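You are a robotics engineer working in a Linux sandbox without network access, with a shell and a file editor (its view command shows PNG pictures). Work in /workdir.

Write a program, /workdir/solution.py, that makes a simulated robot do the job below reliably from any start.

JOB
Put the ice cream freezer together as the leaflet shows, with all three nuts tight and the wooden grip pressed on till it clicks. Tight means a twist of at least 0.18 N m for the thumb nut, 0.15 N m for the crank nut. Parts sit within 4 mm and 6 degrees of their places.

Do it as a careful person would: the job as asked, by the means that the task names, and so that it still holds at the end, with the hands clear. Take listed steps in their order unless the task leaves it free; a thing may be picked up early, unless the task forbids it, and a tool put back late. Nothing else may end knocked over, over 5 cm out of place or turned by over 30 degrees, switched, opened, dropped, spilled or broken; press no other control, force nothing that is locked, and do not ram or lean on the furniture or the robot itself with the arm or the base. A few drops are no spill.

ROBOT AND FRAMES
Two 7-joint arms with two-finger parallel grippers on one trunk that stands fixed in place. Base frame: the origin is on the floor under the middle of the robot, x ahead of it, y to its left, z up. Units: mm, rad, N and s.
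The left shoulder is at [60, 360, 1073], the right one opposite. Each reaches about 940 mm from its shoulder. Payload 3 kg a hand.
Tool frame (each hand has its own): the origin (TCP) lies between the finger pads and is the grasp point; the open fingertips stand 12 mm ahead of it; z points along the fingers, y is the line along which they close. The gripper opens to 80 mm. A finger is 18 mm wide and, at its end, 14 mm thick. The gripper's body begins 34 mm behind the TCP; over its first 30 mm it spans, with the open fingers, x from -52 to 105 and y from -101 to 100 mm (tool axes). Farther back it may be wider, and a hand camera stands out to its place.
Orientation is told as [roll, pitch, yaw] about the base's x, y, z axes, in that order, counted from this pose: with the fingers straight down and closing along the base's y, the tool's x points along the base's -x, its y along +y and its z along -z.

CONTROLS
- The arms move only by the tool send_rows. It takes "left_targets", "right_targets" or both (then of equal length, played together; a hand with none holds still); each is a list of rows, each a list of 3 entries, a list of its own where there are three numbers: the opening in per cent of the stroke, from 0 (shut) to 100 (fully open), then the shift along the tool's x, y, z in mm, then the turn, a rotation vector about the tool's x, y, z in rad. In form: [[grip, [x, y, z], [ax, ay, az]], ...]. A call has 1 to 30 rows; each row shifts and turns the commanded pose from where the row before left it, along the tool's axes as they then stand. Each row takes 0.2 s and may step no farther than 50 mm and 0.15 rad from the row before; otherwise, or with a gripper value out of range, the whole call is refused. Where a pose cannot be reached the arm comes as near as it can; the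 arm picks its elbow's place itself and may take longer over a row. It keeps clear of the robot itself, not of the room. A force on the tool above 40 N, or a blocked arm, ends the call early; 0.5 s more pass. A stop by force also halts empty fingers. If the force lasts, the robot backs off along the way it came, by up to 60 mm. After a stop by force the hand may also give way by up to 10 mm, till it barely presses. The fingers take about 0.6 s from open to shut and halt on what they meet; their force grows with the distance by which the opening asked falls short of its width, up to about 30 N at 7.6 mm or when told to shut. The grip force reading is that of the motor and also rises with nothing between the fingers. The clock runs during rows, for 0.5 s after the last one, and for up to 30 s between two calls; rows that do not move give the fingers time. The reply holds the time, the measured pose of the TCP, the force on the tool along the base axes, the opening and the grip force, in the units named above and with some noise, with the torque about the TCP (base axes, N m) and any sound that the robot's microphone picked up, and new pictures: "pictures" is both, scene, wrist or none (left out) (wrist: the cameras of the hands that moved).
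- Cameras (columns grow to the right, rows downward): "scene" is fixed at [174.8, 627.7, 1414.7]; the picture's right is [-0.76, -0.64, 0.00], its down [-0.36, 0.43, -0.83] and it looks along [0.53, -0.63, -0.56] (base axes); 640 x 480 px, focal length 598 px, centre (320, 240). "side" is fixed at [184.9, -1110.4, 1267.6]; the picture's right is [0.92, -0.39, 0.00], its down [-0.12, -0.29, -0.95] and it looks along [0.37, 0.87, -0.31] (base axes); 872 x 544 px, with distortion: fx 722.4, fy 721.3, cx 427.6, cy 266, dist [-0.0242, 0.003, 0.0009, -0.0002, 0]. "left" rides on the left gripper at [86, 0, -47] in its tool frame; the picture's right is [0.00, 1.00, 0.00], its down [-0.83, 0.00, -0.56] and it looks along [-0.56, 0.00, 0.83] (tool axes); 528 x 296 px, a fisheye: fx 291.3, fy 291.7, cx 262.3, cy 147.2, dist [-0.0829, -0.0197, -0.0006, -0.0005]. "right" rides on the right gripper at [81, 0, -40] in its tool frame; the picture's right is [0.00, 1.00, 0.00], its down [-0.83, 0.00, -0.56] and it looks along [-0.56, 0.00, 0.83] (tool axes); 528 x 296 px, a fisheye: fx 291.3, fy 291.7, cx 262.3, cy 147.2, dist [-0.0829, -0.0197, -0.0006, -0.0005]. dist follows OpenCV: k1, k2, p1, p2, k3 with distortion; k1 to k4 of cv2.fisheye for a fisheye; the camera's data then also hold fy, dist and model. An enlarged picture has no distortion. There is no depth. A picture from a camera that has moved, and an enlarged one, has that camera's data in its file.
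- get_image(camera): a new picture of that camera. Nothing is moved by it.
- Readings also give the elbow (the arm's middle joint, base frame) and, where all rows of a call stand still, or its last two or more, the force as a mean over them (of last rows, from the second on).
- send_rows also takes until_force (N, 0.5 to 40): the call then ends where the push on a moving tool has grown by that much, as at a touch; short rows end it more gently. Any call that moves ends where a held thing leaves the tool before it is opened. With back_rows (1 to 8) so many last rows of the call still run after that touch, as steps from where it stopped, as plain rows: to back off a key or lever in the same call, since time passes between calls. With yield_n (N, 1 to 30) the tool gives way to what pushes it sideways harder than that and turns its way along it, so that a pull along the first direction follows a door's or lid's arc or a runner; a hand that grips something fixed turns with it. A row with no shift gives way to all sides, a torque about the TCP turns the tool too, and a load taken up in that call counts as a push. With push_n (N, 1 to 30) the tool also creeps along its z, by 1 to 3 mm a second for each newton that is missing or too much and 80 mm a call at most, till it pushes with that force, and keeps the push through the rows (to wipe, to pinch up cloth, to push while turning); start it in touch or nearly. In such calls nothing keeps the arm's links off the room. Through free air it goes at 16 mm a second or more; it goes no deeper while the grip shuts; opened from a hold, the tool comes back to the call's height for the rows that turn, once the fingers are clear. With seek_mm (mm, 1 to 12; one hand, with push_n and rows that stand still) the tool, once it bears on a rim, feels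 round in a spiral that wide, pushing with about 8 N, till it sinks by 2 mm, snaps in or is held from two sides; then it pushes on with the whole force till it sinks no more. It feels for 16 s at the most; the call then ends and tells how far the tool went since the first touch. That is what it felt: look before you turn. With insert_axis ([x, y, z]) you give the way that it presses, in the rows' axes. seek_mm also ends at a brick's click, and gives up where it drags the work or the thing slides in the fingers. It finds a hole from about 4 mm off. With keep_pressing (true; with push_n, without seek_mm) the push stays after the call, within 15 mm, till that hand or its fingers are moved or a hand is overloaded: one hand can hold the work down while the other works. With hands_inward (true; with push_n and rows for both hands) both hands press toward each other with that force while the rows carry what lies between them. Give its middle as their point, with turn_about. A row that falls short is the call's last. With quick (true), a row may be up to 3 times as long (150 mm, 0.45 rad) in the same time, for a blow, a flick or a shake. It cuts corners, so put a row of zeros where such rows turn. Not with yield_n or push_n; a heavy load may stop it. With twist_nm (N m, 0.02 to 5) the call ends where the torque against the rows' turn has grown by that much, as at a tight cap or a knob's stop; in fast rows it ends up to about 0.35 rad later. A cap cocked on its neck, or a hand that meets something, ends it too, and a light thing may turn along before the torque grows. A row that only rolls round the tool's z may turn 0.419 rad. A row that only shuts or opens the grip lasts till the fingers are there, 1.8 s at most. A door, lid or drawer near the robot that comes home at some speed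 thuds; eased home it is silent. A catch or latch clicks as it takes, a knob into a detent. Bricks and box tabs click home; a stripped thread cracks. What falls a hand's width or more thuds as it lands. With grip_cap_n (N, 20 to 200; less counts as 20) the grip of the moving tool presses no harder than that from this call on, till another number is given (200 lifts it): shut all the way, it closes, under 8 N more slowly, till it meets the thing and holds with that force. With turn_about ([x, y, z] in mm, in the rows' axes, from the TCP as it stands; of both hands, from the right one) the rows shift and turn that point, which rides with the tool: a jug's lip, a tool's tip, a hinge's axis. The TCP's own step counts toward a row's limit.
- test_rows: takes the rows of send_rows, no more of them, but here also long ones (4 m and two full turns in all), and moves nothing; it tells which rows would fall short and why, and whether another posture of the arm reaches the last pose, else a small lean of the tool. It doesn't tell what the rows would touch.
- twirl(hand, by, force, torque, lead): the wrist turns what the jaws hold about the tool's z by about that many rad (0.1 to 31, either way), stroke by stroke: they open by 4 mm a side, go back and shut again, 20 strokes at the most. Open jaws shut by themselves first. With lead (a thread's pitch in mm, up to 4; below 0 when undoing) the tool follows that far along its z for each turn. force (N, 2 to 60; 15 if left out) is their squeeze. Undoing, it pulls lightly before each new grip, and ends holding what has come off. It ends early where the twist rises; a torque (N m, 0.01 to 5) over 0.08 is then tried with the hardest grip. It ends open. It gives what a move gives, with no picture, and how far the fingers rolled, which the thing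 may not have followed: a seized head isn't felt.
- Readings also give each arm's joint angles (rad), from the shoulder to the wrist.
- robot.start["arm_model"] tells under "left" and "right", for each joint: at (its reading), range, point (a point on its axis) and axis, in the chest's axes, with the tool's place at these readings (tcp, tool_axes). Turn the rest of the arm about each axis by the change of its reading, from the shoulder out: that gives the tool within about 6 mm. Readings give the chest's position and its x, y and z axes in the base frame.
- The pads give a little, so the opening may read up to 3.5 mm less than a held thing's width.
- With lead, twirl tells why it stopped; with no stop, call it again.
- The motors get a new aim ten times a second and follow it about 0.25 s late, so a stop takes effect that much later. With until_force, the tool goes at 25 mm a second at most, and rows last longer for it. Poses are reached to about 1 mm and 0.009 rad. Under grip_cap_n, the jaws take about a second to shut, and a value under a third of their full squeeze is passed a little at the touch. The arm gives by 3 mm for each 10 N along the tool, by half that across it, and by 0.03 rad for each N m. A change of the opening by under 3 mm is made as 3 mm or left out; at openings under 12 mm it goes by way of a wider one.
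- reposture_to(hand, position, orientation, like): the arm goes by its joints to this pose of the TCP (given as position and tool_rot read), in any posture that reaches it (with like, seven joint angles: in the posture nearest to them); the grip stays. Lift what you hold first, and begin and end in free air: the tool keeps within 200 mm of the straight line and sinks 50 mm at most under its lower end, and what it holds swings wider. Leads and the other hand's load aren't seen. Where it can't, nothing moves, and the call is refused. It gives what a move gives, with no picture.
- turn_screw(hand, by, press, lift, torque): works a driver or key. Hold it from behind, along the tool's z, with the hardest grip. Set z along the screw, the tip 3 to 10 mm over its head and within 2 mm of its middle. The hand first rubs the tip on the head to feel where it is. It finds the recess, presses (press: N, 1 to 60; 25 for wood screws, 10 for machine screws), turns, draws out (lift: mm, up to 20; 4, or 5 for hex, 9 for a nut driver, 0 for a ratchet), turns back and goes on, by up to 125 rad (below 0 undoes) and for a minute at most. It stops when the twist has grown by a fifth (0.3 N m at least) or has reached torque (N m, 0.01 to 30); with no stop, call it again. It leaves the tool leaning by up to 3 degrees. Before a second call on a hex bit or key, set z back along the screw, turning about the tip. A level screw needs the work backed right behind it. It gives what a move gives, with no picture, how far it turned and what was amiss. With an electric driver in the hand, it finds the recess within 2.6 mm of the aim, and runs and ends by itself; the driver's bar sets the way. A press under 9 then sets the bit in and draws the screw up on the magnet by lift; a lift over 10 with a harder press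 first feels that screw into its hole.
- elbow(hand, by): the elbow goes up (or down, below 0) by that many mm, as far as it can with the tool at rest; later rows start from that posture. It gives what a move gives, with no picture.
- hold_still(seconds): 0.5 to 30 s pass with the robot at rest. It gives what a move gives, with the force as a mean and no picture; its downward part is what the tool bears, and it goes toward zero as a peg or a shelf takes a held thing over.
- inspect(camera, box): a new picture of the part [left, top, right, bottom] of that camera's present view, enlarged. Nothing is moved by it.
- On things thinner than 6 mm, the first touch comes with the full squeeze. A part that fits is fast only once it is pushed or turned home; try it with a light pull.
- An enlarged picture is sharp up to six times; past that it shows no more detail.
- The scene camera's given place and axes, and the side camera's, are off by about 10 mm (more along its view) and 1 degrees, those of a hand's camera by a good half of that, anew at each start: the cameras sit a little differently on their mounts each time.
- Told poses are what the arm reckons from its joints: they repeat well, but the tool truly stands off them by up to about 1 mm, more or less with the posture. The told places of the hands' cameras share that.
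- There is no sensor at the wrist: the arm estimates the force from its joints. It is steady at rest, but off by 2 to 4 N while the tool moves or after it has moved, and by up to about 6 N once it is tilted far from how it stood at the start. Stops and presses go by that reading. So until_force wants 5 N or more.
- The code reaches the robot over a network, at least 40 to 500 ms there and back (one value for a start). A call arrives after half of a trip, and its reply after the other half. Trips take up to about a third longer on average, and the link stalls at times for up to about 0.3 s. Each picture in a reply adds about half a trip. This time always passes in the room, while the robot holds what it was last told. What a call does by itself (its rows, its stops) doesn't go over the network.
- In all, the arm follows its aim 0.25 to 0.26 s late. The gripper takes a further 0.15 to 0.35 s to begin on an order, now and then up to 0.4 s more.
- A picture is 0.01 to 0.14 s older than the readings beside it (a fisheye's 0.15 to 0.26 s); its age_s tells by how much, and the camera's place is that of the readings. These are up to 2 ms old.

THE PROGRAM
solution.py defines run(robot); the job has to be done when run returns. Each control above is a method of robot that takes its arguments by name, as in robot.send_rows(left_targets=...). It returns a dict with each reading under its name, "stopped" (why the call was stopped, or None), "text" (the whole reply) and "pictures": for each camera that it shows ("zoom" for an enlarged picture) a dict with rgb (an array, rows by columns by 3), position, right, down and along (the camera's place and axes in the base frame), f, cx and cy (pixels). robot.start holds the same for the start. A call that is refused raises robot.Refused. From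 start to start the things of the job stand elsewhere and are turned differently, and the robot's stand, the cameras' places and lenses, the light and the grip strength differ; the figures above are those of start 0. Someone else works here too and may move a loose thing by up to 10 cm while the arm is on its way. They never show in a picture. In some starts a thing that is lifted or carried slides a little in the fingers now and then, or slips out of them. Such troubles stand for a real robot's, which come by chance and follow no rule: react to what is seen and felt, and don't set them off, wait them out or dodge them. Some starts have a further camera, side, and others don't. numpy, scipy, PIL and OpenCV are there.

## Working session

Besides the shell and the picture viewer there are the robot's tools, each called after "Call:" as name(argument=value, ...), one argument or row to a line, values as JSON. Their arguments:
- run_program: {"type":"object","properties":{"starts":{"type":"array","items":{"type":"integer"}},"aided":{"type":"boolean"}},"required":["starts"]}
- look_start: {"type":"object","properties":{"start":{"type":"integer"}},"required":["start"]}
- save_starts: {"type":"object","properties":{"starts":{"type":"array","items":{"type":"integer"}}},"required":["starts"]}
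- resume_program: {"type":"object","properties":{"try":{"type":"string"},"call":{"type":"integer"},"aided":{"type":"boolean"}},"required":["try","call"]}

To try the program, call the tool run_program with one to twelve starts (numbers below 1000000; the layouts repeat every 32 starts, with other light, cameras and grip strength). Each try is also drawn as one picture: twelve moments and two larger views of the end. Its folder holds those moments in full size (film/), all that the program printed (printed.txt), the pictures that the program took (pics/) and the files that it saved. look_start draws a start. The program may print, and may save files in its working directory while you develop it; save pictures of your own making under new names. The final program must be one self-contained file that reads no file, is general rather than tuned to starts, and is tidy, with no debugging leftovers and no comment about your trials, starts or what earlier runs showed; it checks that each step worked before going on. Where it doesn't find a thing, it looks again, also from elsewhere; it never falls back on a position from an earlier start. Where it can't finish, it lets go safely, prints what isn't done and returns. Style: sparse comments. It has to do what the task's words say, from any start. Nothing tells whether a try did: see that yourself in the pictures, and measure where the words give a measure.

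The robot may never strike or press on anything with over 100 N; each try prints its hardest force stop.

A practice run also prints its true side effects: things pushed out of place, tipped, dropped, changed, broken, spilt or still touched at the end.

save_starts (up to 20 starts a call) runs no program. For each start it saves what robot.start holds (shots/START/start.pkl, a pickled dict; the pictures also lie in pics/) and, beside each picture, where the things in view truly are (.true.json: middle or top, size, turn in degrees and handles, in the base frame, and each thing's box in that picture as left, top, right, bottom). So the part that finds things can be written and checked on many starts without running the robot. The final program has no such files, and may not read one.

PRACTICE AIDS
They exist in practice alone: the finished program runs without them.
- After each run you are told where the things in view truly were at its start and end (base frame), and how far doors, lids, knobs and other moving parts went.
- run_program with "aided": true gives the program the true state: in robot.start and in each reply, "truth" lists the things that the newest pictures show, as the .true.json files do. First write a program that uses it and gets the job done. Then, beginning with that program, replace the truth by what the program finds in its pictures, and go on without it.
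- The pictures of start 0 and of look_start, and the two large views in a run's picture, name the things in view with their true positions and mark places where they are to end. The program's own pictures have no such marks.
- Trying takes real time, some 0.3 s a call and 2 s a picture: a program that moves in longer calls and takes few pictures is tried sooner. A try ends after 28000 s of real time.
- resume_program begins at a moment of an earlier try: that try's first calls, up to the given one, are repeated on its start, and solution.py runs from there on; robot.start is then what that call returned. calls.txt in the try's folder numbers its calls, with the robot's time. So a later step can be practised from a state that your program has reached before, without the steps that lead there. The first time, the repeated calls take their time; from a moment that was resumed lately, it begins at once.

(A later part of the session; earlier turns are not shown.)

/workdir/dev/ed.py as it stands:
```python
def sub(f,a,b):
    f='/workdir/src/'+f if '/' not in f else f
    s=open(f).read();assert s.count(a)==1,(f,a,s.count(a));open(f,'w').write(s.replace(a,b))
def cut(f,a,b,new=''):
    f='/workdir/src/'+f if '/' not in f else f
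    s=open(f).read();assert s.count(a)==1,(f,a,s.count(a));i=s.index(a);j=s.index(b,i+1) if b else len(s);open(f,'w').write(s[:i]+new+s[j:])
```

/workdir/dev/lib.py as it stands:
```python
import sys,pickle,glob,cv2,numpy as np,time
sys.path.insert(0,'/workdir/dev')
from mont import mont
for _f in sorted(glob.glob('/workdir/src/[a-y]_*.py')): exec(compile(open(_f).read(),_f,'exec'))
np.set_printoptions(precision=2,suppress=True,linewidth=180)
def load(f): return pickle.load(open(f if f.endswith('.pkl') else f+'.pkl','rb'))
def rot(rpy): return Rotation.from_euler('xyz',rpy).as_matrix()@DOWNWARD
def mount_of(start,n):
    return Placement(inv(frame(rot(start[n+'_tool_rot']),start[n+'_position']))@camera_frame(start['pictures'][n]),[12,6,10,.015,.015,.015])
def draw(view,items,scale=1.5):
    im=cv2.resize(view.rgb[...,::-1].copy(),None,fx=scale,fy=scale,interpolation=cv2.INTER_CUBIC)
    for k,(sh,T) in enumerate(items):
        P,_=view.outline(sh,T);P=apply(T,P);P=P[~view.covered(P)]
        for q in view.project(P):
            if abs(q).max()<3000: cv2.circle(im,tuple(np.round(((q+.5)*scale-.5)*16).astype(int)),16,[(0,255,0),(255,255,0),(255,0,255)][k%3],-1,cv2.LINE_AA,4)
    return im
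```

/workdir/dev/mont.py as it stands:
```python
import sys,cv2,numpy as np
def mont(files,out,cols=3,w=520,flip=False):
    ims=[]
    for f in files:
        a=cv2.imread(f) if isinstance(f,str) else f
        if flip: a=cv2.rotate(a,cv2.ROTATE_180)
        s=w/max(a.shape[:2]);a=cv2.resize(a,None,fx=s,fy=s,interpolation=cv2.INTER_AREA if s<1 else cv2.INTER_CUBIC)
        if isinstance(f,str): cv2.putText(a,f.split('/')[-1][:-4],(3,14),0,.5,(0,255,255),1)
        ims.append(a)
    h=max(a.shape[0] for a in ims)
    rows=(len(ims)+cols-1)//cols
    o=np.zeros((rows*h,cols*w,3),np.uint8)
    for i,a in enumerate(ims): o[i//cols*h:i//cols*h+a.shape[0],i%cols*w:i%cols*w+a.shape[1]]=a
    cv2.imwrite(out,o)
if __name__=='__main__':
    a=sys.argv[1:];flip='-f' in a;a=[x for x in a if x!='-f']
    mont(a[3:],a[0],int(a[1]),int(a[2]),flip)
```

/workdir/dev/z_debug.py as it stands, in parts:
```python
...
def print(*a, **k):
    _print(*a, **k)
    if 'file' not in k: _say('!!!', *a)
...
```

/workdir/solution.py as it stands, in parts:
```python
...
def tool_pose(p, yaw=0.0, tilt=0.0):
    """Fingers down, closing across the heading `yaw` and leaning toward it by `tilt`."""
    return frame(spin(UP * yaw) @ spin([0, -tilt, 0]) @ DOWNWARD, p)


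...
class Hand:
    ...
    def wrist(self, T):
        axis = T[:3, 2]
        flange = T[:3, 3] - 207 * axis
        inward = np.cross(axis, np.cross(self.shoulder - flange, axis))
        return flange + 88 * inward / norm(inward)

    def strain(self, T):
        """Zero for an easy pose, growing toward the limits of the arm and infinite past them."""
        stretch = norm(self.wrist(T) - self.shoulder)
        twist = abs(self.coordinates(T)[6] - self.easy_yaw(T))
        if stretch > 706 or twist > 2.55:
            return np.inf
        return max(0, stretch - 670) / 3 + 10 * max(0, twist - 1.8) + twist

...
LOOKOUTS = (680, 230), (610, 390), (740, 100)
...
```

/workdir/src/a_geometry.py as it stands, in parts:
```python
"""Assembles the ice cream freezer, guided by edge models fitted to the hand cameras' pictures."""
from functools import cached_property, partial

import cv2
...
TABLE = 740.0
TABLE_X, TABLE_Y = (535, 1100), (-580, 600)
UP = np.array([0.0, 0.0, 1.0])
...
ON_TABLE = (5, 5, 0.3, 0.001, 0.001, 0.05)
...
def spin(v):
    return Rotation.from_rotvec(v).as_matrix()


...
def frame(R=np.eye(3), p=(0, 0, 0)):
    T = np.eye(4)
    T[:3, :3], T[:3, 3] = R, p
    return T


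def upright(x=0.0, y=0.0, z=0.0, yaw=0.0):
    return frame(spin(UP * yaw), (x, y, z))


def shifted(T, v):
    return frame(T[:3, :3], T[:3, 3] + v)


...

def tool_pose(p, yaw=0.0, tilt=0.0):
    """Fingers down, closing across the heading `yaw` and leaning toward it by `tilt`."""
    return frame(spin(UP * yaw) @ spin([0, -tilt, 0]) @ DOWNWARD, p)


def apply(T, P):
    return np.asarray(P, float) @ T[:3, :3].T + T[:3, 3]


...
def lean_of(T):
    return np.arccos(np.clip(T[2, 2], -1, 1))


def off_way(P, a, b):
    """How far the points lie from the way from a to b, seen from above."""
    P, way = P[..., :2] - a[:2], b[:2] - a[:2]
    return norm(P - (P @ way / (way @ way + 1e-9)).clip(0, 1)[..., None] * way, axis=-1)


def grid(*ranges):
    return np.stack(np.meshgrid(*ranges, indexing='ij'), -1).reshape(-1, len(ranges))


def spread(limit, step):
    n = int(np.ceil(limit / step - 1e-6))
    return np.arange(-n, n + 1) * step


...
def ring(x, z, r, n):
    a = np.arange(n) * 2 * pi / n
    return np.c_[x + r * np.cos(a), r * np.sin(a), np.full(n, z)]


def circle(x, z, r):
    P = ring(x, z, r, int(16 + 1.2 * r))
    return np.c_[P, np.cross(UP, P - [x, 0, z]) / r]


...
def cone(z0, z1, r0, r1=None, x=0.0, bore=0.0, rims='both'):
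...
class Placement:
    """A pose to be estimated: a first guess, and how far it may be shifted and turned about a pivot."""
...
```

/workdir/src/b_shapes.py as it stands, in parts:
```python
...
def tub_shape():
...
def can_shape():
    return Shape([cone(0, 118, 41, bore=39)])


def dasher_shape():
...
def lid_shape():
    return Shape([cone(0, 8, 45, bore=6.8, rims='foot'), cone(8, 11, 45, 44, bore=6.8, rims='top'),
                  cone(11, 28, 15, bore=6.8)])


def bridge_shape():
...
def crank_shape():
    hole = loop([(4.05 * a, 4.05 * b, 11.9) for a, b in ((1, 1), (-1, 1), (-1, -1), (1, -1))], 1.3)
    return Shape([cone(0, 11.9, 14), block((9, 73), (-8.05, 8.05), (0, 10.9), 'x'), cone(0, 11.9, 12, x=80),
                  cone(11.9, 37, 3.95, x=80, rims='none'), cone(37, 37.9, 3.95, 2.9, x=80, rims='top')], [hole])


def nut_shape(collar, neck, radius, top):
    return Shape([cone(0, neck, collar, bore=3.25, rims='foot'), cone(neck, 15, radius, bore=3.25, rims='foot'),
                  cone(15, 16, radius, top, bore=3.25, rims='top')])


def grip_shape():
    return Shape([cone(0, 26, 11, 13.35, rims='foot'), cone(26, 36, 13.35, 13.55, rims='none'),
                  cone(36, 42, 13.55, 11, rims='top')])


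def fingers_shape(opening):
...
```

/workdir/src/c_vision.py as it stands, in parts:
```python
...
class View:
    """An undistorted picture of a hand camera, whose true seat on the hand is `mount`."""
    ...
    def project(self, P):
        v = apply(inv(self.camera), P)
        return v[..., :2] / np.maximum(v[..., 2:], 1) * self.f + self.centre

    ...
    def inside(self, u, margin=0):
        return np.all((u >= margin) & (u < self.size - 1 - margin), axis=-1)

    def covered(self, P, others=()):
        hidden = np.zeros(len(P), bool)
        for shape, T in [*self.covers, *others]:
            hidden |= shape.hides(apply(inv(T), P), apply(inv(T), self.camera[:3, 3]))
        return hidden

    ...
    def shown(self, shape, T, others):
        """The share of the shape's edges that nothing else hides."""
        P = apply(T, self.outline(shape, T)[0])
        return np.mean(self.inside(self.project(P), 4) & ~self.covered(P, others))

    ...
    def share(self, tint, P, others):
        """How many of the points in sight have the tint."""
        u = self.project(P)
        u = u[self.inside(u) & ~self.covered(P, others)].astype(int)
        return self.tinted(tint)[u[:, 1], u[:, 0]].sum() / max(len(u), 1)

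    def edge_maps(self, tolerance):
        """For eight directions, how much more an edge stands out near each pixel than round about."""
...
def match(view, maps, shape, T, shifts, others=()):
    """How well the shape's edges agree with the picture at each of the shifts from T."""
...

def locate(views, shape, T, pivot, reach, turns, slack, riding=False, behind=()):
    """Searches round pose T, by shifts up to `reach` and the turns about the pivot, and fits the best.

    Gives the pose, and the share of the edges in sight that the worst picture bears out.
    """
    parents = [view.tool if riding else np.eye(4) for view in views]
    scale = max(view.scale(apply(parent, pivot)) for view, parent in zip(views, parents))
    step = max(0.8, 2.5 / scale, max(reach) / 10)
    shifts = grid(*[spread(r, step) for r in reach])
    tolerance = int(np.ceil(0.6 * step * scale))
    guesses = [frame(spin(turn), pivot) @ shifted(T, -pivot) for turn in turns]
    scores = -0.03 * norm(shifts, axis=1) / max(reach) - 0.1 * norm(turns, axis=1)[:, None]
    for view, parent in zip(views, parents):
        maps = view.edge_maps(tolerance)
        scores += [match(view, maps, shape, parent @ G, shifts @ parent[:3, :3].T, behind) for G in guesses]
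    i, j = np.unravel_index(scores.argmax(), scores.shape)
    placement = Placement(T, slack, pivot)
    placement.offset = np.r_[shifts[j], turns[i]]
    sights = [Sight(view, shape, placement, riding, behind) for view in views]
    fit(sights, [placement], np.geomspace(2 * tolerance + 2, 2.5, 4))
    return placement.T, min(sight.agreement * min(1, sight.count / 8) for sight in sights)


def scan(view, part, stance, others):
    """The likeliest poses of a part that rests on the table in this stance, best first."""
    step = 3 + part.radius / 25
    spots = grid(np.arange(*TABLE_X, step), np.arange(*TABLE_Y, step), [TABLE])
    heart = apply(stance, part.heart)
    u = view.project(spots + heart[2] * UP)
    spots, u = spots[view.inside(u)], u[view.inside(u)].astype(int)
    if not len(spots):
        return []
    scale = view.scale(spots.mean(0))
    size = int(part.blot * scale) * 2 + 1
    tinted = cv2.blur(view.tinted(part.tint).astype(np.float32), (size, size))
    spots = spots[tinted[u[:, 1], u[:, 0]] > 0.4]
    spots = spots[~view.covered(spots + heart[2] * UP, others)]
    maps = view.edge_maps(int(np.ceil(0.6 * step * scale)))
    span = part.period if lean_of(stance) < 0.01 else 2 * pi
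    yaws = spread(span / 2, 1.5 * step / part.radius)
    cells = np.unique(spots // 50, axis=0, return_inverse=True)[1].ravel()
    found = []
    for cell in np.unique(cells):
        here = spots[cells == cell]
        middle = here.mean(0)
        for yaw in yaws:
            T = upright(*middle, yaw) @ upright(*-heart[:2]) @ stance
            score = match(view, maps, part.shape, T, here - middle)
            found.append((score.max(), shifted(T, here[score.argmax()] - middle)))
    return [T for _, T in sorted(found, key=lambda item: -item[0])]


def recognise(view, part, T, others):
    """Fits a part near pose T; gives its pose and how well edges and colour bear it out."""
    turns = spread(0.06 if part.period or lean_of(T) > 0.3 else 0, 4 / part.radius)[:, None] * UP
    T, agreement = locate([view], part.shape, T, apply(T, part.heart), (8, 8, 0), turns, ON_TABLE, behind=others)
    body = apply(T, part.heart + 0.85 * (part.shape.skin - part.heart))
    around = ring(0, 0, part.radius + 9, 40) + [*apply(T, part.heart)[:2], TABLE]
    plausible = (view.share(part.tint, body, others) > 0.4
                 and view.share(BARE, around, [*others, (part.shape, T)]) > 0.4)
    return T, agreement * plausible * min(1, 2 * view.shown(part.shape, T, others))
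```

```bash
cd /workdir; cat dev/exp_drop.py; ls runs/029_start0 | head -30; sed -n 1,60p runs/025_start2/log.txt | cut -c1-170
```

```text
import pickle, random
NAMES = {'tub': 'freezer tub', 'can': 'cream can', 'lid': 'can lid'}
class X(Job):
    def truth(self):
        for cam in ('scene', 'left', 'right'):
            for t in self.link.robot.get_image(camera=cam).get('truth', []): yield t
    def sync(self, thing, truths=None):
        name = NAMES.get(thing.part.name, thing.part.name)
        c = [t for t in (truths or list(self.truth())) if t['name'] == name]
        rivals = [o for o in self.things if o is not thing and o.part is thing.part and o.T is not None]
        c = [t for t in c if all(norm(np.array(t['centre'][:2]) - o.heart[:2]) > 15 for o in rivals)]
        if not c: return None
        t = c[0]; T = upright(*t['centre'][:2], TABLE, np.radians(t['yaw']))
        if thing.part is CRANK: T = T @ upright(-39)
        if thing.part is TUB and yaw_of(T) > 0: T = T @ upright(yaw=pi)
        self.place(thing, T); return t
    def search(self, thing, views): self.sync(thing, self.truths)
    def take(self, hand, thing, hold):
        self.call_up(hand); hand.jaws = hold.opening
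        self.travel(hand, shifted(thing.T @ hold.T, UP * (thing.top + 24 - (thing.T @ hold.T)[2, 3])))
        self.sync(thing)
        hand.go(shifted(thing.T @ hold.T, UP * 25), within=1); hand.feel(thing.T @ hold.T); hand.grip(0)
        hand.hold, hand.carried = hold, inv(hand.T) @ thing.T
        return hand.holding
def pack(v): return dict(png=cv2.imencode('.jpg', v.rgb, [1, 97])[1], f=v.f, centre=v.centre, tool=v.tool, mount=v.mount.T)
def run(robot):
    j = X(robot); j.truths = list(j.truth()); j.get_bearings()
    seed = int(j.tub.T[0, 3] * 7 + j.left.T[0, 3] * 10); rnd = random.Random(seed)
    h = j.left; h.grip(0); print('grip force', h.reading('grip_force')); h.grip(80)
    order = [j.dasher, j.can, j.bridge, j.lid] if seed % 2 else [j.crank, j.grip, j.thumb_nuts[0], j.crank_nut, j.dasher]
    heights = {CAN: 180, DASHER: 180, LID: 220, BRIDGE: 220, CRANK: 220, GRIP: 230, THUMB_NUT: 200, CRANK_NUT: 230}
    n = 0
    for thing in order:
        for k in range(3):
            try:
                g = [o for o in j.grasps(thing, j.obstacles(thing)) if o[2].firm]
                if not g: print(thing.part.name, 'no grasp'); break
                _, hand, hold = g[0]
                if not j.take(hand, thing, hold): print('missed'); j.recover(); break
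                T0 = hand.T; top = shifted(T0, UP * heights[thing.part]); goal = shifted(top, np.r_[(np.array([690, 0]) - T0[:2, 3]), 0])
                if k < 2:
                    up = len(hand.route([top], 30)); rows = hand.route([top, goal], 30)
                    at = rnd.randint(up - 3, min(len(rows) - 1, up + 3)); rows = rows[:at + 2]
                    for r in rows[at:]: r[0] = min(100, (hold.width + 30) / 0.8)
                    how = f'row {at}/{up}'
                else:
                    axis = [1, 0, 0] if thing.part in (BRIDGE, CRANK) else [0, 1, 0]
                    lift = 100 if thing.part in (BRIDGE, CRANK) else 30
                    G = shifted(T0, UP * lift); hand.go(G); hand.go(G @ frame(spin(np.array(axis) * 0.85)), within=30); how = 'tipped'
                    rows = [[min(100, (hold.width + 30) / 0.8), [0, 0, 0], [0, 0, 0]]] * 2
                j.link.heard = ''
                j.link.call('send_rows', **{hand.name + '_targets': rows}); hand.jaws = 80; hand.still = False
                hand.go(raised(hand.T, 1000), within=30)
                views = [j.overview(hand)]; p0 = thing.heart[:2].copy()
                t = j.sync(thing)
                print(thing.part.name, how, 'from', p0.round(), '->', t and (t['centre'], 'tilt', t['tilt'], 'yaw', t['yaw']), t and round(norm(np.array(t['centre'][:2]) - p0)), j.link.heard, flush=True)
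                if t is None or t['centre'][2] < 700: thing.T = None; break
                if t['tilt'] > 8 or k == 0:
                    c = np.array(t['centre']); r = max(t['size']) / 2; P = c + grid([-r, r], [-r, r], [0])
                    for a in (-0.8, 0.8):
                        T = tool_pose((*c[:2], t['foot_top_z'][1] + 100)); T = tool_pose(T[:3, 3], hand.easy_yaw(T) - hand.side * pi / 4 + a)
                        try: j.travel(hand, T, within=30)
                        except Trouble: pass
                        views.append(hand.look(P, 25))
                    n += 1
                    pickle.dump(dict(name=thing.part.name, truth=t, views=[pack(v) for v in views], others=[(o.part.name, o.T) for o in j.others(thing)]), open(f'drop{n:02d}.pkl', 'wb'))
                if t['tilt'] > 8: break
            except Trouble as e:
                print('trouble', thing.part.name, e)
                try: j.recover()
                except Trouble: pass
                break
calls.txt
drop01.pkl
drop02.pkl
drop03.pkl
drop04.pkl
drop05.pkl
drop06.pkl
film
film.png
pics
printed.txt
solution.py
0 c0 ===== finding the parts 17:13:24 1
11 c12 search tub [768.4 3.9 740.0 y-83.5 l0.0] 0.88
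11 c12 search bridge [850.5 -297.8 740.0 y72.1 l0.0] 0.88
11 c12 search lid [729.5 409.5 740.0 y-0.0 l0.0] 0.89
11 c12 search can [809.1 240.8 740.0 y0.0 l0.0] 0.94
11 c12 search crank arm [681.3 -161.7 740.0 y-76.6 l0.0] 0.89
11 c12 search thumb nut [616.4 -124.6 740.0 y0.0 l0.0] 0.98
11 c12 search thumb nut [616.3 -121.1 740.0 y0.0 l0.0] 1.0
11 c12 search dasher [642.4 249.5 740.0 y-7.1 l0.0] 0.88
11 c12 search wooden grip [615.1 -302.7 740.0 y0.0 l0.0] 0.65
11 c12 search crank nut [629.0 -194.8 740.0 y-0.0 l0.0] 0.99
80 c29 left [ 6.06 -7.06 -1.25 -1.11 -0.09 -0.33]
80 c29 right [ 8.31  0.47 -6.29 -0.23 -0.3   0.19]
80 c29 ===== drawing the tub within reach 17:21:06 71
103 c38 take right thumb nut [616.2 -121.7 740.0 y0.0 l0.0] tool [616.2 -121.7 757.0 y75.0 l0.0]
114 c41   fit1 thumb nut agree 0.97 shift [-0.99  0.75  0.32] turn [ 0.01 -0.   -0.  ]
116 c44   fit2 thumb nut agree 0.77 shift [-0.05 -0.12  0.2 ] turn [0.01 0.   0.45]
120 c47   feel free [614.9 -121.0 757.6 y75.5 l0.6] off [-0.22  0.07  0.1 ] F [-1.5 -0.2  1.3] o 41.0
123 c50   held 24.8 [-1.6  0.2  1. ] [-0.0 -0.1 0.7 y-0.1 l0.3]
128 c52   feel TOUCH [579.8 -163.8 756.7 y105.4 l0.1] off [-0.11  0.14  6.4 ] F [-1.8 -0.3  0.3] o 24.8
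131 c54 set down [579.1 -164.1 786.5 y105.4 l0.1]
139 c57 search thumb nut [619.8 -66.3 740.0 y0.0 l0.0] 1.0
139 c57 take right thumb nut [619.8 -66.3 740.0 y0.0 l0.0] tool [619.8 -66.3 757.0 y30.0 l17.2]
150 c61   fit3 thumb nut agree 0.99 shift [-1.25  1.57  0.09] turn [ 0.01 -0.   -0.  ]
153 c64   fit4 thumb nut agree 0.95 shift [ 0.07 -0.03 -0.08] turn [ 0.   -0.01 -0.37]
159 c69   feel free [618.8 -65.2 757.2 y29.5 l17.2] off [ 0.13 -0.42  0.19] F [ 0.8 -1.1 -0.3] o 40.8
163 c74   held 25.0 [-0.3  0.3 -0.1] [0.2 0.1 0.7 y0.1 l0.3]
165 c75    STOP stopped in row 5 (right hand): the held thing left the tool; the commanded pose is now the measured one
165 c75 !!! While drawing the tub within reach: the thumb nut slipped out of the fingers.
177 c83 search thumb nut [619.5 -78.7 740.0 y0.0 l0.0] 0.95
189 c87 take left thumb nut [618.4 -81.0 740.0 y0.0 l0.0] tool [618.4 -81.0 757.0 y-105.0 l17.2]
205 c92   fit5 thumb nut agree 1.00 shift [0.   1.96 0.84] turn [-0.01 -0.    0.  ]
208 c95   fit6 thumb nut agree 0.96 shift [-0.2  -0.31 -0.85] turn [-0.02  0.02  0.9 ]
212 c99   feel free [618.3 -79.5 756.5 y-104.1 l17.2] off [ 0.06 -0.18 -0.46] F [-0.1  0.7  0.7] o 41.0
217 c104   held 25.2 [ 0.2 -0.4 -0.1] [-0.1 -0.3 0.2 y0.1 l0.3]
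222 c106   feel TOUCH [581.1 -116.1 756.7 y-105.3 l17.3] off [ 0.95 -0.34  5.86] F [1.1 2.4 0.5] o 25.2
224 c108 set down [580.6 -116.1 785.3 y-105.3 l17.2]
224 c108 take left tub [768.4 3.3 739.8 y-83.6 l0.0] tool [691.6 9.9 866.8 y-94.9 l0.0]
230 c111   fit7 tub agree 0.89 shift [0.01 2.05 1.27] turn [-0.08 -0.02  0.27]
232 c114   fit8 tub agree 0.85 shift [-0.04  0.13 -0.11] turn [-0.13 -0.04 -0.06]
240 c119   feel free [691.1 12.1 867.7 y-95.1 l0.1] off [-0.45  0.22 -0.18] F [-1.  -1.4  0.4] o 25.2
242 c121   held 10.8 [ 0.9 -1.5  0.9] [-0.7 0.1 -0.7 y0.0 l0.6]
248 c124 site [670.0 50.0 740.0 y-66.2 l0.0] tub [671.0 50.0 740.0 y-66.3 l0.0]
248 c124 ===== mounting the can 17:24:48 97
254 c127 take left can [809.2 243.6 739.9 y0.0 l0.0] tool [774.6 223.7 852.9 y-60.0 l0.0]
266 c130   fit9 can agree 0.97 shift [-1.94 -0.14  0.71] turn [-0.03 -0.11  0.02]
269 c133   fit10 can agree 0.87 shift [ 0.12 -0.12 -0.22] turn [-0.09 -0.09 -4.3 ]
275 c138   feel free [770.5 226.0 853.7 y-64.3 l0.2] off [-0.67 -0.18  0.36] F [-1.5  1.2 -2. ] o 20.0
279 c143   held 3.5 [-0.8  0.3  0.9] [-0.0 0.0 -0.6 y0.0 l0.4]
287 c151   fit11 can (held) agree 0.99 shift [-0.11 -0.21 -0.17] turn [ 0.3  -0.09  0.03]
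287 c151   fit12 tub agree 0.91 shift [-0.6   0.55  1.13] turn [-0.06 -0.04  0.09]
287 c151   in hand [-0.6 -0.6 -0.6 y-0.0 l0.1] goals [668.9 48.0 761.0 y-6.3 l0.0]
296 c157   feel TOUCH [632.7 32.3 874.0 y-66.2 l0.2] off [-0.33 -0.16  3.31] F [ 1.9 -0.1  0.3] o 3.5
304 c165   fit13 can agree 0.99 shift [-0.75  0.36  0.2 ] turn [-0.01 -0.1  -0.71]
304 c165   confirmed [-0.58  0.34  0.2 ] [668.3 48.3 761.2 y-67.0 l0.1]
304 c165 ===== mounting the dasher 17:26:23 106
311 c168 take left dasher [641.7 251.1 740.0 y-6.3 l0.0] tool [641.7 251.2 892.0 y-51.3 l0.0]
319 c171   fit14 dasher agree 0.91 shift [ 0.03  0.   -0.83] turn [ 0.16 -0.05 -0.08]
322 c174   fit15 dasher agree 0.88 shift [-0.23  0.33  0.84] turn [0.07 0.   0.04]
327 c176   feel free [641.3 250.7 891.9 y-51.4 l0.3] off [-0.12 -0.41 -0.08] F [-3.6  1.5 -0.2] o 27.2
```

```bash
cd /workdir; grep -n "twirl\|ROSE" runs/028_start4/solution.py | cut -c1-330; grep -h -i "twirl\|rose" runs/02[67]_start4/printed.txt | cut -c1-520 | head -5; cd dev; python3 -c "
from lib import *
import json
for k in range(32):
    t={}
    for f in glob.glob(f'/workdir/shots/{k}/pics/*.true.json'):
        for x in json.load(open(f))['things']: t[(x['name'],round(x['centre'][0]),round(x['centre'][1]))]=x
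    tub=[x for x in t.values() if x['name']=='freezer tub'][0]
    if k==0: print(sorted({x['name'] for x in t.values()}))
    print(k,len(t),tub['centre'][:2],tub['yaw'],end=' | ')
print()
class L: readings=load('/workdir/shots/0/start.pkl')
h=Hand(L,'left')
for p in LOOKOUTS+((720,100),(700,60),(760,300),(760,420)):
    T=tool_pose((*p,1080),tilt=-.35); print(p,h.strain(T),norm(h.wrist(T)-h.shoulder))
"
```

```text
11:def show(tag,d): print(tag,'t%.0f'%d['clock'],'%.2f'%d['right_tool_rot'][2],(d['stopped'] or '-')[:75].replace('the twist at the wrist rose to the torque asked for','ROSE'),[l[8:] for l in d['text'].split('\n') if l.startswith(('fingers','strokes'))],end=' ')
15:        d=robot.twirl(hand='right',by=0.6,force=60,torque=tq,lead=1); show(f'free tq{tq}',d); print(nut(robot)); back(robot)
24:        d=robot.twirl(hand='right',by=0.8,force=60,torque=tq,lead=0.1); show(f'tq{tq}',d); print(nut(robot)); back(robot)
tq0.15 t950 yaw 2.006 Mz 0.05 o 39.5 0.0 the twist at the wrist rose to the torque asked for ['fingers rolled: 0.244', 'strokes: 2', 'stopped: the twist at the wrist rose to the torque asked for'] nut [706.0, -62.0, 890.0] yaw 13.0
tq0.2 t964 yaw 1.997 Mz 0.05 o 39.5 0.0 the twist at the wrist rose to the torque asked for ['fingers rolled: 0.332', 'strokes: 2', 'stopped: the twist at the wrist rose to the torque asked for'] nut [706.0, -62.0, 890.0] yaw 13.0
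['bridge', 'can lid', 'crank arm', 'crank nut', 'cream can', 'dasher', 'freezer tub', 'thumb nut', 'wooden grip']
0 10 [783.0, 31.0] -91.0 | 1 10 [797.0, 20.0] -96.0 | 2 10 [768.0, 4.0] -84.0 | 3 10 [816.0, 35.0] -95.0 | 4 10 [744.0, 31.0] -85.0 | 5 10 [781.0, 19.0] -101.0 | 6 10 [803.0, 5.0] -83.0 | 7 10 [787.0, -1.0] -88.0 | 8 10 [787.0, 17.0] -102.0 | 9 10 [779.0, 18.0] -95.0 | 10 10 [762.0, 16.0] -78.0 | 11 10 [825.0, 23.0] -72.0 | 12 10 [824.0, 10.0] -101.0 | 13 10 [771.0, 14.0] -97.0 | 14 10 [783.0, 9.0] -89.0 | 15 10 [772.0, 28.0] -79.0 | 16 10 [816.0, 3.0] -93.0 | 17 10 [758.0, 33.0] -96.0 | 18 10 [793.0, 20.0] -108.0 | 19 10 [757.0, 21.0] -102.0 | 20 10 [773.0, 28.0] -93.0 | 21 10 [762.0, -1.0] -93.0 | 22 10 [767.0, 28.0] -78.0 | 23 10 [752.0, 29.0] -86.0 | 24 10 [745.0, 18.0] -73.0 | 25 10 [820.0, 35.0] -93.0 | 26 10 [784.0, 29.0] -89.0 | 27 10 [797.0, 35.0] -89.0 | 28 10 [740.0, 36.0] -86.0 | 29 10 [831.0, 17.0] -92.0 | 30 10 [737.0, 16.0] -100.0 | 31 10 [766.0, 25.0] -84.0 | 
(680, 230) 0.9922682973015382 661.7891237235154
(610, 390) 0.7310781308286471 586.5720572032932
(740, 100) inf 747.5415047282142
(720, 100) inf 729.5458905211368
(700, 60) inf 725.1675503232899
(760, 300) inf 728.2979912916248
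(760, 420) inf 728.2837186008023
```

```bash
cd /workdir; cp -r src src_v1; cd dev; cat > e1.py <<'EOF'
from ed import *
sub('a_geometry.py','from functools import cached_property, partial\n','from collections import Counter\nfrom contextlib import suppress\nfrom functools import cached_property, partial\n')
cut('a_geometry.py','def off_way(','def grid(','''def off_line(P, a, b):
    P, way = P - a, b - a
    return norm(P - (P @ way / (way @ way + 1e-9)).clip(0, 1)[..., None] * way, axis=-1)


def off_way(P, A, B):
    """How far the points lie from the way from pose A to pose B, seen from above."""
    return off_line(P[..., :2], A[:2, 3], B[:2, 3])


''')
sub('a_geometry.py','def tool_pose(','''def backed(T, distance):
    return shifted(T, -distance * T[:3, 2])


def tool_pose(''')
sub('b_shapes.py',"cone(15, 16, radius, top, bore=3.25, rims='top')])","cone(15, 16, radius, top, bore=3.25, rims='top')], [circle(0, 0, 3.25)])")
cut('c_vision.py','def scan(',None,'''def scan(view, part, stance, others):
    """The likeliest poses of a part that rests on the table in this stance, best first."""
    radius, height = part.radius(stance), apply(stance, part.heart)[2] * UP
    step = 3 + radius / 25
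    spots = grid(np.arange(*TABLE_X, step), np.arange(*TABLE_Y, step), [TABLE])
    u = view.project(spots + height)
    spots, u = spots[view.inside(u)], u[view.inside(u)].astype(int)
    if not len(spots):
        return []
    scale = view.scale(spots.mean(0))
    size = int(part.blot * scale) * 2 + 1
    tinted = cv2.blur(view.tinted(part.tint).astype(np.float32), (size, size))
    spots = spots[tinted[u[:, 1], u[:, 0]] > 0.4]
    spots = spots[~view.covered(spots + height, others)]
    maps = view.edge_maps(int(np.ceil(0.6 * step * scale)))
    cells = np.unique(spots // 50, axis=0, return_inverse=True)[1].ravel()
    found = []
    for cell in np.unique(cells):
        here = spots[cells == cell]
        middle = here.mean(0)
        for yaw in spread(part.period_in(stance) / 2, 1.5 * step / radius):
            T = upright(*middle, yaw) @ stance
            score = match(view, maps, part.shape, T, here - middle)
            found.append((score.max(), shifted(T, here[score.argmax()] - middle)))
    return [T for _, T in sorted(found, key=lambda item: -item[0])]


def recognise(view, part, T, others):
    """Fits a part near pose T; gives its pose and how well edges and colour bear it out."""
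    radius = part.radius(T)
    turns = spread(min(0.06, part.period_in(T)), 4 / radius)[:, None] * UP
    T, agreement = locate([view], part.shape, T, apply(T, part.heart), (8, 8, 0), turns, ON_TABLE, behind=others)
    body = apply(T, part.heart + 0.85 * (part.shape.skin - part.heart))
    around = ring(0, 0, radius + 9, 40) + [*apply(T, part.heart)[:2], TABLE]
    plausible = (view.share(part.tint, body, others) > 0.4
                 and view.share(BARE, around, [*others, (part.shape, T)]) > 0.4)
    return T, agreement * plausible * min(1, 2 * view.shown(part.shape, T, others))


''')
EOF
python3 e1.py
cat > ../src/d_parts.py <<'EOF'
# ---------------------------------------------------------------- parts

# Least and greatest brightness, redness and yellowness.
WOOD = (-2, 0.15, -0.3), (0.8, 0.7, 0.33)
BRASS = (-1.2, -0.15, 0.3), (1.2, 0.5, 3)
RED = (-2, 0.6, -3), (1, 3, -0.3)
BLACK = (-5, -0.3, -0.3), (-0.55, 0.3, 0.3)
STEEL = (-1.5, -0.2, -0.25), (2, 0.2, 0.25)
BARE = (-1.2, -0.16, -0.16), (0.42, 0.16, 0.16)


class Part:
    """A kind of thing. It looks the same after a turn by `period`; 0 stands for round.

    Its tint fills much of what is seen within `blot` mm of its `heart`. The `holds` are fit for
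    mounting it, the `pinches` only for moving it about, and `falls` are the ways in which it may lie.
    """

    def __init__(self, name, shape, period, tint, heart, blot, holds, pinches=(), falls=()):
        self.name, self.shape, self.period, self.tint = name, shape, period, tint
        self.heart, self.blot, self.holds, self.pinches = np.array(heart, float), blot, holds, list(pinches)
        self.stances = [self.tipped(*fall) for fall in ((0, 0), *falls)]

    def tipped(self, heading, angle):
        """Its pose on level ground, with the heart over the origin, when tipped toward the heading."""
        R = spin([0, angle, 0]) @ spin(-heading * UP)
        x, y, _ = R @ self.heart
        return frame(R, (-x, -y, -(self.shape.skin @ R[2]).min()))

    def radius(self, T):
        return norm((self.shape.skin - self.heart) @ T[:2, :3].T, axis=1).max()

    def period_in(self, T):
        return self.period if abs(T[2, 2]) > 0.9 else 2 * pi


class Hold:
    """A pose of the tool in a part's frame, and the width between the pads."""

    def __init__(self, T, width, pinch=False):
        self.T, self.width, self.opening, self.pinch = T, width, width + 16, pinch

    def way_out(self, T):
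        return -T[:3, 2] if self.pinch else UP


COMPASS = np.arange(24) * pi / 12
TILTS = 0, 0.3, -0.3, 0.55, -0.55
SLANT = pi / 24


def poses_round(x, z, offset, yaws, tilts):
    return [tool_pose((x - s * np.sin(a), s * np.cos(a), z), a, tilt)
            for a in yaws for s in {offset, -offset} for tilt in tilts]


def holds_at(x, z, width, offset=0.0, yaws=COMPASS, tilts=TILTS):
    return [Hold(T, width) for T in poses_round(x, z, offset, yaws, tilts)]


def pinches_at(x, z, width, offset=0.0, yaws=COMPASS):
    return [Hold(backed(T, 6), width, True) for T in poses_round(x, z, offset, yaws, spread(pi, SLANT))]


def nut_part(name, shape, tint, width):
    return Part(name, shape, 0, tint, (0, 0, 10), 9, holds_at(0, 15, width, tilts=[0]),
                pinches_at(0, 12.5, width) + pinches_at(0, 3.5, width), [(0, pi / 2), (0, pi)])


STAVES = [(k + 0.5) * pi / 8 + half for k in range(-3, 3) for half in (0, pi)]
ACROSS = dict(yaws=(0, pi), tilts=TILTS[:3])
TUB = Part('tub', tub_shape(), pi, WOOD, (0, 0, 90), 50, holds_at(0, 127, 9.5, 77, STAVES, [0])
           + holds_at(104, 134, 27.6, **ACROSS) + holds_at(-104, 134, 27.6, **ACROSS))
CAN = Part('can', can_shape(), 0, STEEL, (0, 0, 60), 25, holds_at(0, 106, 3.6, 40),
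           pinches_at(0, 104, 3.6, 40), [(0, pi / 2)])
DASHER = Part('dasher', dasher_shape(), pi / 2, STEEL, (0, 0, 60), 36, holds_at(0, 152, 11.5),
              pinches_at(0, 135, 11.5), [(pi / 4, pi / 2)])
LID = Part('lid', lid_shape(), 0, STEEL, (0, 0, 11), 25, holds_at(0, 32, 29.2), pinches_at(0, 24, 29.2))
BRIDGE = Part('bridge', bridge_shape(), pi, RED, (0, 0, 30), 12,
              holds_at(-30, 32, 23.5, yaws=[0]) + holds_at(30, 32, 23.5, yaws=[pi]),
              pinches_at(0, 36, 29.2) + pinches_at(0, 41, 29.2) + pinches_at(0, 45, 29.2), [(pi / 2, pi / 2)])
CRANK = Part('crank arm', crank_shape(), 2 * pi, RED, (38, 0, 8), 8, holds_at(26, 14.5, 15.4, **ACROSS),
             pinches_at(42, 12, 15.4, yaws=(0, pi)) + pinches_at(80, 27, 7.9), [(pi / 2, pi / 2), (-pi / 2, pi / 2)])
THUMB_NUT = nut_part('thumb nut', nut_shape(8, 5.8, 12.9, 12.05), BRASS, 25.2)
CRANK_NUT = nut_part('crank nut', nut_shape(9.2, 5.1, 14.4, 14), BLACK, 29)
GRIP = Part('wooden grip', grip_shape(), 0, WOOD, (0, 0, 26), 9, holds_at(0, 28, 26.1, tilts=[0]),
            pinches_at(0, 28, 26.1), [(0, 1.48)])


class Thing:
    """A part in the room. `seat` is its place in the tub's frame, once it is mounted.

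    It is `doubtful` where it was found anew from afar, so that it may have been taken for standing.
    """

    def __init__(self, part):
        self.part, self.T, self.seat, self.lost, self.doubtful = part, None, None, True, False

    @property
    def skin(self):
        return apply(self.T, self.part.shape.skin)

    @property
    def top(self):
        return self.skin[:, 2].max()

    @property
    def on_table(self):
        return self.skin[:, 2].min() < TABLE + 10

    @property
    def fallen(self):
        return lean_of(self.T) > 0.5

    @property
    def heart(self):
        return apply(self.T, self.part.heart)


EOF
cat > per1.py <<'EOF'
from lib import *
PARTS={p.name:p for p in (TUB,CAN,DASHER,LID,BRIDGE,CRANK,THUMB_NUT,CRANK_NUT,GRIP)}
def unpack(v,opening=80):
    m=Placement(v['mount'],np.zeros(6)); C=v['tool']@v['mount']
    view=View(dict(rgb=cv2.imdecode(v['png'],1),f=v['f'],cx=v['centre'][0],cy=v['centre'][1],right=C[:3,0],down=C[:3,1],along=C[:3,2],position=C[:3,3]),m)
    view.covers.append((fingers_shape(opening)[0],view.tool)); return view
if __name__=='__main__':
  for f in sorted(glob.glob('/workdir/runs/029_start*/drop*.pkl')):
    d=load(f); part=PARTS[d['name']]; t=d['truth']
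    if t['tilt']<8 and hash(f)%4 and 'all' not in sys.argv: continue
    view=unpack(d['views'][0]); others=[(PARTS[n].shape,T) for n,T in d['others']]
    out=[];t0=time.time()
    for st in part.stances:
        found=[recognise(view,part,T,others) for T in scan(view,part,st,others)[:6]]
        if not found: out.append('none');continue
        T,s=max(found,key=lambda i:i[1]); S=apply(T,part.shape.skin); c=(S.min(0)+S.max(0))/2
        out.append(f'{s:.2f}@{norm(c[:2]-t["centre"][:2]):.0f}')
    print(f[18:-4],d['name'],'tilt',t['tilt'],t['centre'],out,'%.0fs'%(time.time()-t0),flush=True)
EOF
time python3 per1.py all
```

```text
start0/drop01 wooden grip tilt 0 [683.0, -279.0, 762.0] ['0.74@7', '0.00@609'] 4s
start0/drop02 thumb nut tilt 0 [646.0, -98.0, 748.0] ['0.94@0', '0.74@6', '0.64@1'] 4s
start0/drop03 crank nut tilt 0 [629.0, -250.0, 748.0] ['0.92@1', '0.64@8', '0.66@1'] 5s
start0/drop04 crank nut tilt 180 [558.0, -247.0, 748.0] ['0.65@430', '0.76@11', '0.39@434'] 5s
start0/drop05 dasher tilt 0 [629.0, 168.0, 831.0] ['0.84@1', '0.54@415'] 73s
start0/drop06 dasher tilt 90 [608.0, -17.0, 767.0] ['0.20@722', '0.85@5'] 66s
start1/drop01 crank arm tilt 0 [720.0, -236.0, 759.0] ['0.93@1', '0.52@8', '0.51@8'] 10s
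start1/drop02 wooden grip tilt 0 [749.0, -324.0, 762.0] ['0.91@1', '0.70@377'] 4s
start1/drop03 wooden grip tilt 85 [743.0, -315.0, 753.0] ['0.71@414', '0.99@1'] 4s
start1/drop04 thumb nut tilt 90 [708.0, -24.0, 753.0] ['0.87@134', '0.70@132', '0.58@136'] 5s
start1/drop05 crank nut tilt 0 [617.0, -288.0, 748.0] ['0.87@1', '0.70@5', '0.66@1'] 5s
start1/drop06 crank nut tilt 180 [574.0, -333.0, 748.0] ['0.85@2', '0.85@1', '0.76@1'] 5s
start1/drop07 dasher tilt 0 [708.0, 222.0, 831.0] ['0.81@1', '0.48@419'] 71s
start1/drop08 dasher tilt 90 [764.0, 178.0, 767.0] ['0.42@264', '0.73@12'] 66s
start10/drop01 crank arm tilt 0 [772.0, -192.0, 759.0] ['0.95@3', '0.00@510', '0.47@4'] 8s
start10/drop02 wooden grip tilt 0 [629.0, -271.0, 762.0] ['1.00@2', '0.72@7'] 5s
start10/drop03 wooden grip tilt 85 [596.0, -246.0, 753.0] ['0.69@8', '0.92@3'] 4s
start10/drop04 thumb nut tilt 0 [717.0, -210.0, 748.0] ['0.98@2', '0.72@6', '0.60@3'] 4s
start10/drop05 crank nut tilt 0 [678.0, -318.0, 748.0] ['0.86@2', '0.67@7', '0.62@2'] 4s
start10/drop06 crank nut tilt 180 [668.0, -362.0, 748.0] ['0.86@2', '0.85@2', '0.81@2'] 4s
start10/drop07 dasher tilt 0 [708.0, 167.0, 831.0] ['0.84@1', '0.00@423'] 77s
start10/drop08 dasher tilt 48 [724.0, 192.0, 820.0] ['0.00@335', '0.66@8'] 73s
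start12/drop01 crank arm tilt 0 [714.0, -73.0, 759.0] ['0.95@2', '0.00@390', '0.00@345'] 11s
start12/drop02 wooden grip tilt 0 [731.0, -283.0, 762.0] ['0.94@2', '0.00@474'] 4s
start12/drop03 wooden grip tilt 84 [707.0, -183.0, 753.0] ['0.71@15', '0.93@2'] 4s
start12/drop04 thumb nut tilt 90 [731.0, -37.0, 753.0] ['0.82@5', '0.77@4', '0.62@8'] 3s
start12/drop05 crank nut tilt 0 [591.0, -262.0, 748.0] ['0.95@1', '0.70@6', '0.73@1'] 4s
start12/drop06 crank nut tilt 180 [560.0, -319.0, 748.0] ['0.78@1', '0.81@1', '0.78@1'] 5s
Still running in the background as job /tmp/bash_jobs.1000/8560b6cb1169 (pid 5127).
```

```bash
kill -- -$(cat /tmp/bash_jobs.1000/8560b6cb1169/pid); cd /workdir/dev; python3 - <<'EOF'
from ed import *
sub('c_vision.py','spots // 50','spots // 100')
sub('c_vision.py','''    return T, agreement * plausible * min(1, 2 * view.shown(part.shape, T, others))
''','''    return T, agreement * plausible * min(1, 2 * view.shown(part.shape, T, others))


def likeliest_stance(views, part, near, others):
    """Tries each stance in close views of a part that lies near the pose; gives the best and its score."""
    found = []
    for stance in part.stances:
        radius = part.radius(stance)
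        T = upright(*apply(near, part.heart)[:2], TABLE) @ stance
        turns = spread(part.period_in(stance) / 2, 3 / radius)[:, None] * UP
        T, agreement = locate(views, part.shape, T, apply(T, part.heart), (20, 20, 0), turns,
                              (20, 20, 0.7, 0.001, 0.001, 1), behind=others, thrift=0)
        found.append((T, agreement))
    return found
''')
sub('c_vision.py','riding=False, behind=()):\n    """Searches','riding=False, behind=(), thrift=0.1):\n    """Searches')
sub('c_vision.py','- 0.1 * norm(turns','- thrift * norm(turns')
EOF
cat > per2.py <<'EOF'
from per1 import *
import os
rng=np.random.default_rng(0)
fs=sorted(glob.glob('/workdir/runs/029_start*/drop*.pkl'))
k,n=int(sys.argv[1]),int(sys.argv[2])
for f in fs[k::n]:
    d=load(f); part=PARTS[d['name']]; t=d['truth']
    if len(sys.argv)>3 and not any(a in d['name'] for a in sys.argv[3:]): continue
    if len(part.stances)==1: continue
    views=[unpack(v) for v in d['views'][1:]]; others=[(PARTS[n].shape,T) for n,T in d['others'] if not (n==d['name'] and norm(T[:2,3]-t['centre'][:2])<15)]
    c=np.array(t['centre'][:2])+rng.uniform(-6,6,2)
    if part is DASHER and t['tilt']>45:
        T=scan(unpack(d['views'][0]),part,part.stances[1],others)[0]; c=apply(T,part.heart)[:2]
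    near=upright(*c,TABLE)@part.stances[0]; t0=time.time()
    found=likeliest_stance(views,part,near,others); out=[]
    for T,s in found:
        S=apply(T,part.shape.skin); c=(S.min(0)+S.max(0))/2; out.append(f'{s:.2f}@{norm(c[:2]-t["centre"][:2]):.0f}')
    b=int(np.argmax([s for _,s in found])); ok=abs(np.degrees(lean_of(found[b][0]))-t['tilt'])<10
    print(f[18:-4],d['name'],t['tilt'],out,'%.0fs'%(time.time()-t0),'' if ok else 'WRONG',flush=True)
    cv2.imwrite('/tmp/st_'+f[18:-4].replace('/','_')+'.jpg',np.hstack([draw(v,[(part.shape,found[b][0])],.7) for v in views]))
EOF
export OMP_NUM_THREADS=1 OPENBLAS_NUM_THREADS=1; (timeout 560 python3 per2.py 0 2 nut grip > /tmp/p0 & timeout 560 python3 per2.py 1 2 nut grip > /tmp/p1; wait); sort -k2,4 /tmp/p0 /tmp/p1
```

```text
start0/drop03 crank nut 0 ['0.93@1', '0.63@4', '0.57@1'] 2s 
start1/drop05 crank nut 0 ['0.71@0', '0.36@5', '0.48@1'] 2s 
start10/drop05 crank nut 0 ['0.70@2', '0.59@5', '0.70@1'] 2s 
start12/drop05 crank nut 0 ['0.92@0', '0.59@4', '0.66@0'] 2s 
start14/drop06 crank nut 0 ['0.91@1', '0.48@3', '0.33@1'] 2s 
start16/drop05 crank nut 0 ['0.87@1', '0.52@5', '0.50@1'] 2s 
start18/drop06 crank nut 0 ['0.87@1', '0.65@4', '0.65@1'] 2s 
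start0/drop04 crank nut 180 ['0.64@1', '0.57@2', '0.65@0'] 2s 
start1/drop06 crank nut 180 ['0.53@2', '0.49@2', '0.65@0'] 2s 
start10/drop06 crank nut 180 ['0.76@2', '0.70@3', '0.77@1'] 2s 
start12/drop06 crank nut 180 ['0.85@1', '0.65@3', '0.74@0'] 2s WRONG
start14/drop07 crank nut 180 ['0.76@0', '0.66@3', '0.62@0'] 2s WRONG
start16/drop06 crank nut 180 ['0.68@1', '0.57@2', '0.66@1'] 2s WRONG
start18/drop07 crank nut 36 ['0.53@0', '0.65@3', '0.54@4'] 2s WRONG
start0/drop02 thumb nut 0 ['0.97@1', '0.52@1', '0.32@1'] 2s 
start10/drop04 thumb nut 0 ['0.99@1', '0.67@2', '0.33@4'] 1s 
start14/drop05 thumb nut 0 ['0.97@1', '0.62@4', '0.29@1'] 2s 
start16/drop04 thumb nut 0 ['0.99@1', '0.62@1', '0.21@3'] 2s 
start18/drop04 thumb nut 0 ['0.96@0', '0.65@2', '0.49@0'] 2s 
start1/drop04 thumb nut 90 ['0.69@4', '0.89@2', '0.69@2'] 2s 
start12/drop04 thumb nut 90 ['0.53@2', '0.82@2', '0.70@2'] 2s 
start18/drop05 thumb nut 90 ['0.59@1', '0.89@1', '0.67@1'] 2s 
start0/drop01 wooden grip 0 ['0.98@0', '0.18@2'] 2s 
start1/drop02 wooden grip 0 ['0.99@0', '0.34@9'] 2s 
start10/drop02 wooden grip 0 ['0.98@1', '0.64@18'] 2s 
start12/drop02 wooden grip 0 ['0.97@1', '0.28@2'] 2s 
start14/drop03 wooden grip 0 ['0.99@0', '0.37@11'] 2s 
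start16/drop02 wooden grip 0 ['0.85@1', '0.29@9'] 2s 
start18/drop02 wooden grip 0 ['0.98@0', '0.16@2'] 2s 
start12/drop03 wooden grip 84 ['0.30@12', '1.00@2'] 2s 
start14/drop04 wooden grip 84 ['0.43@8', '0.97@1'] 2s 
start18/drop03 wooden grip 84 ['0.35@3', '0.96@1'] 2s 
start1/drop03 wooden grip 85 ['0.32@11', '0.99@1'] 2s 
start10/drop03 wooden grip 85 ['0.58@6', '0.99@2'] 2s 
start16/drop03 wooden grip 85 ['0.33@11', '0.97@1'] 2s 
```

```bash
cd /workdir; python3 dev/mont.py /tmp/m.png 2 740 /tmp/st_start0_drop04.jpg /tmp/st_start12_drop06.jpg /tmp/st_start14_drop07.jpg /tmp/st_start16_drop06.jpg /tmp/st_start10_drop05.jpg /tmp/st_start18_drop07.jpg /tmp/st_start1_drop05.jpg /tmp/st_start1_drop06.jpg
```

```text
(no output)
```

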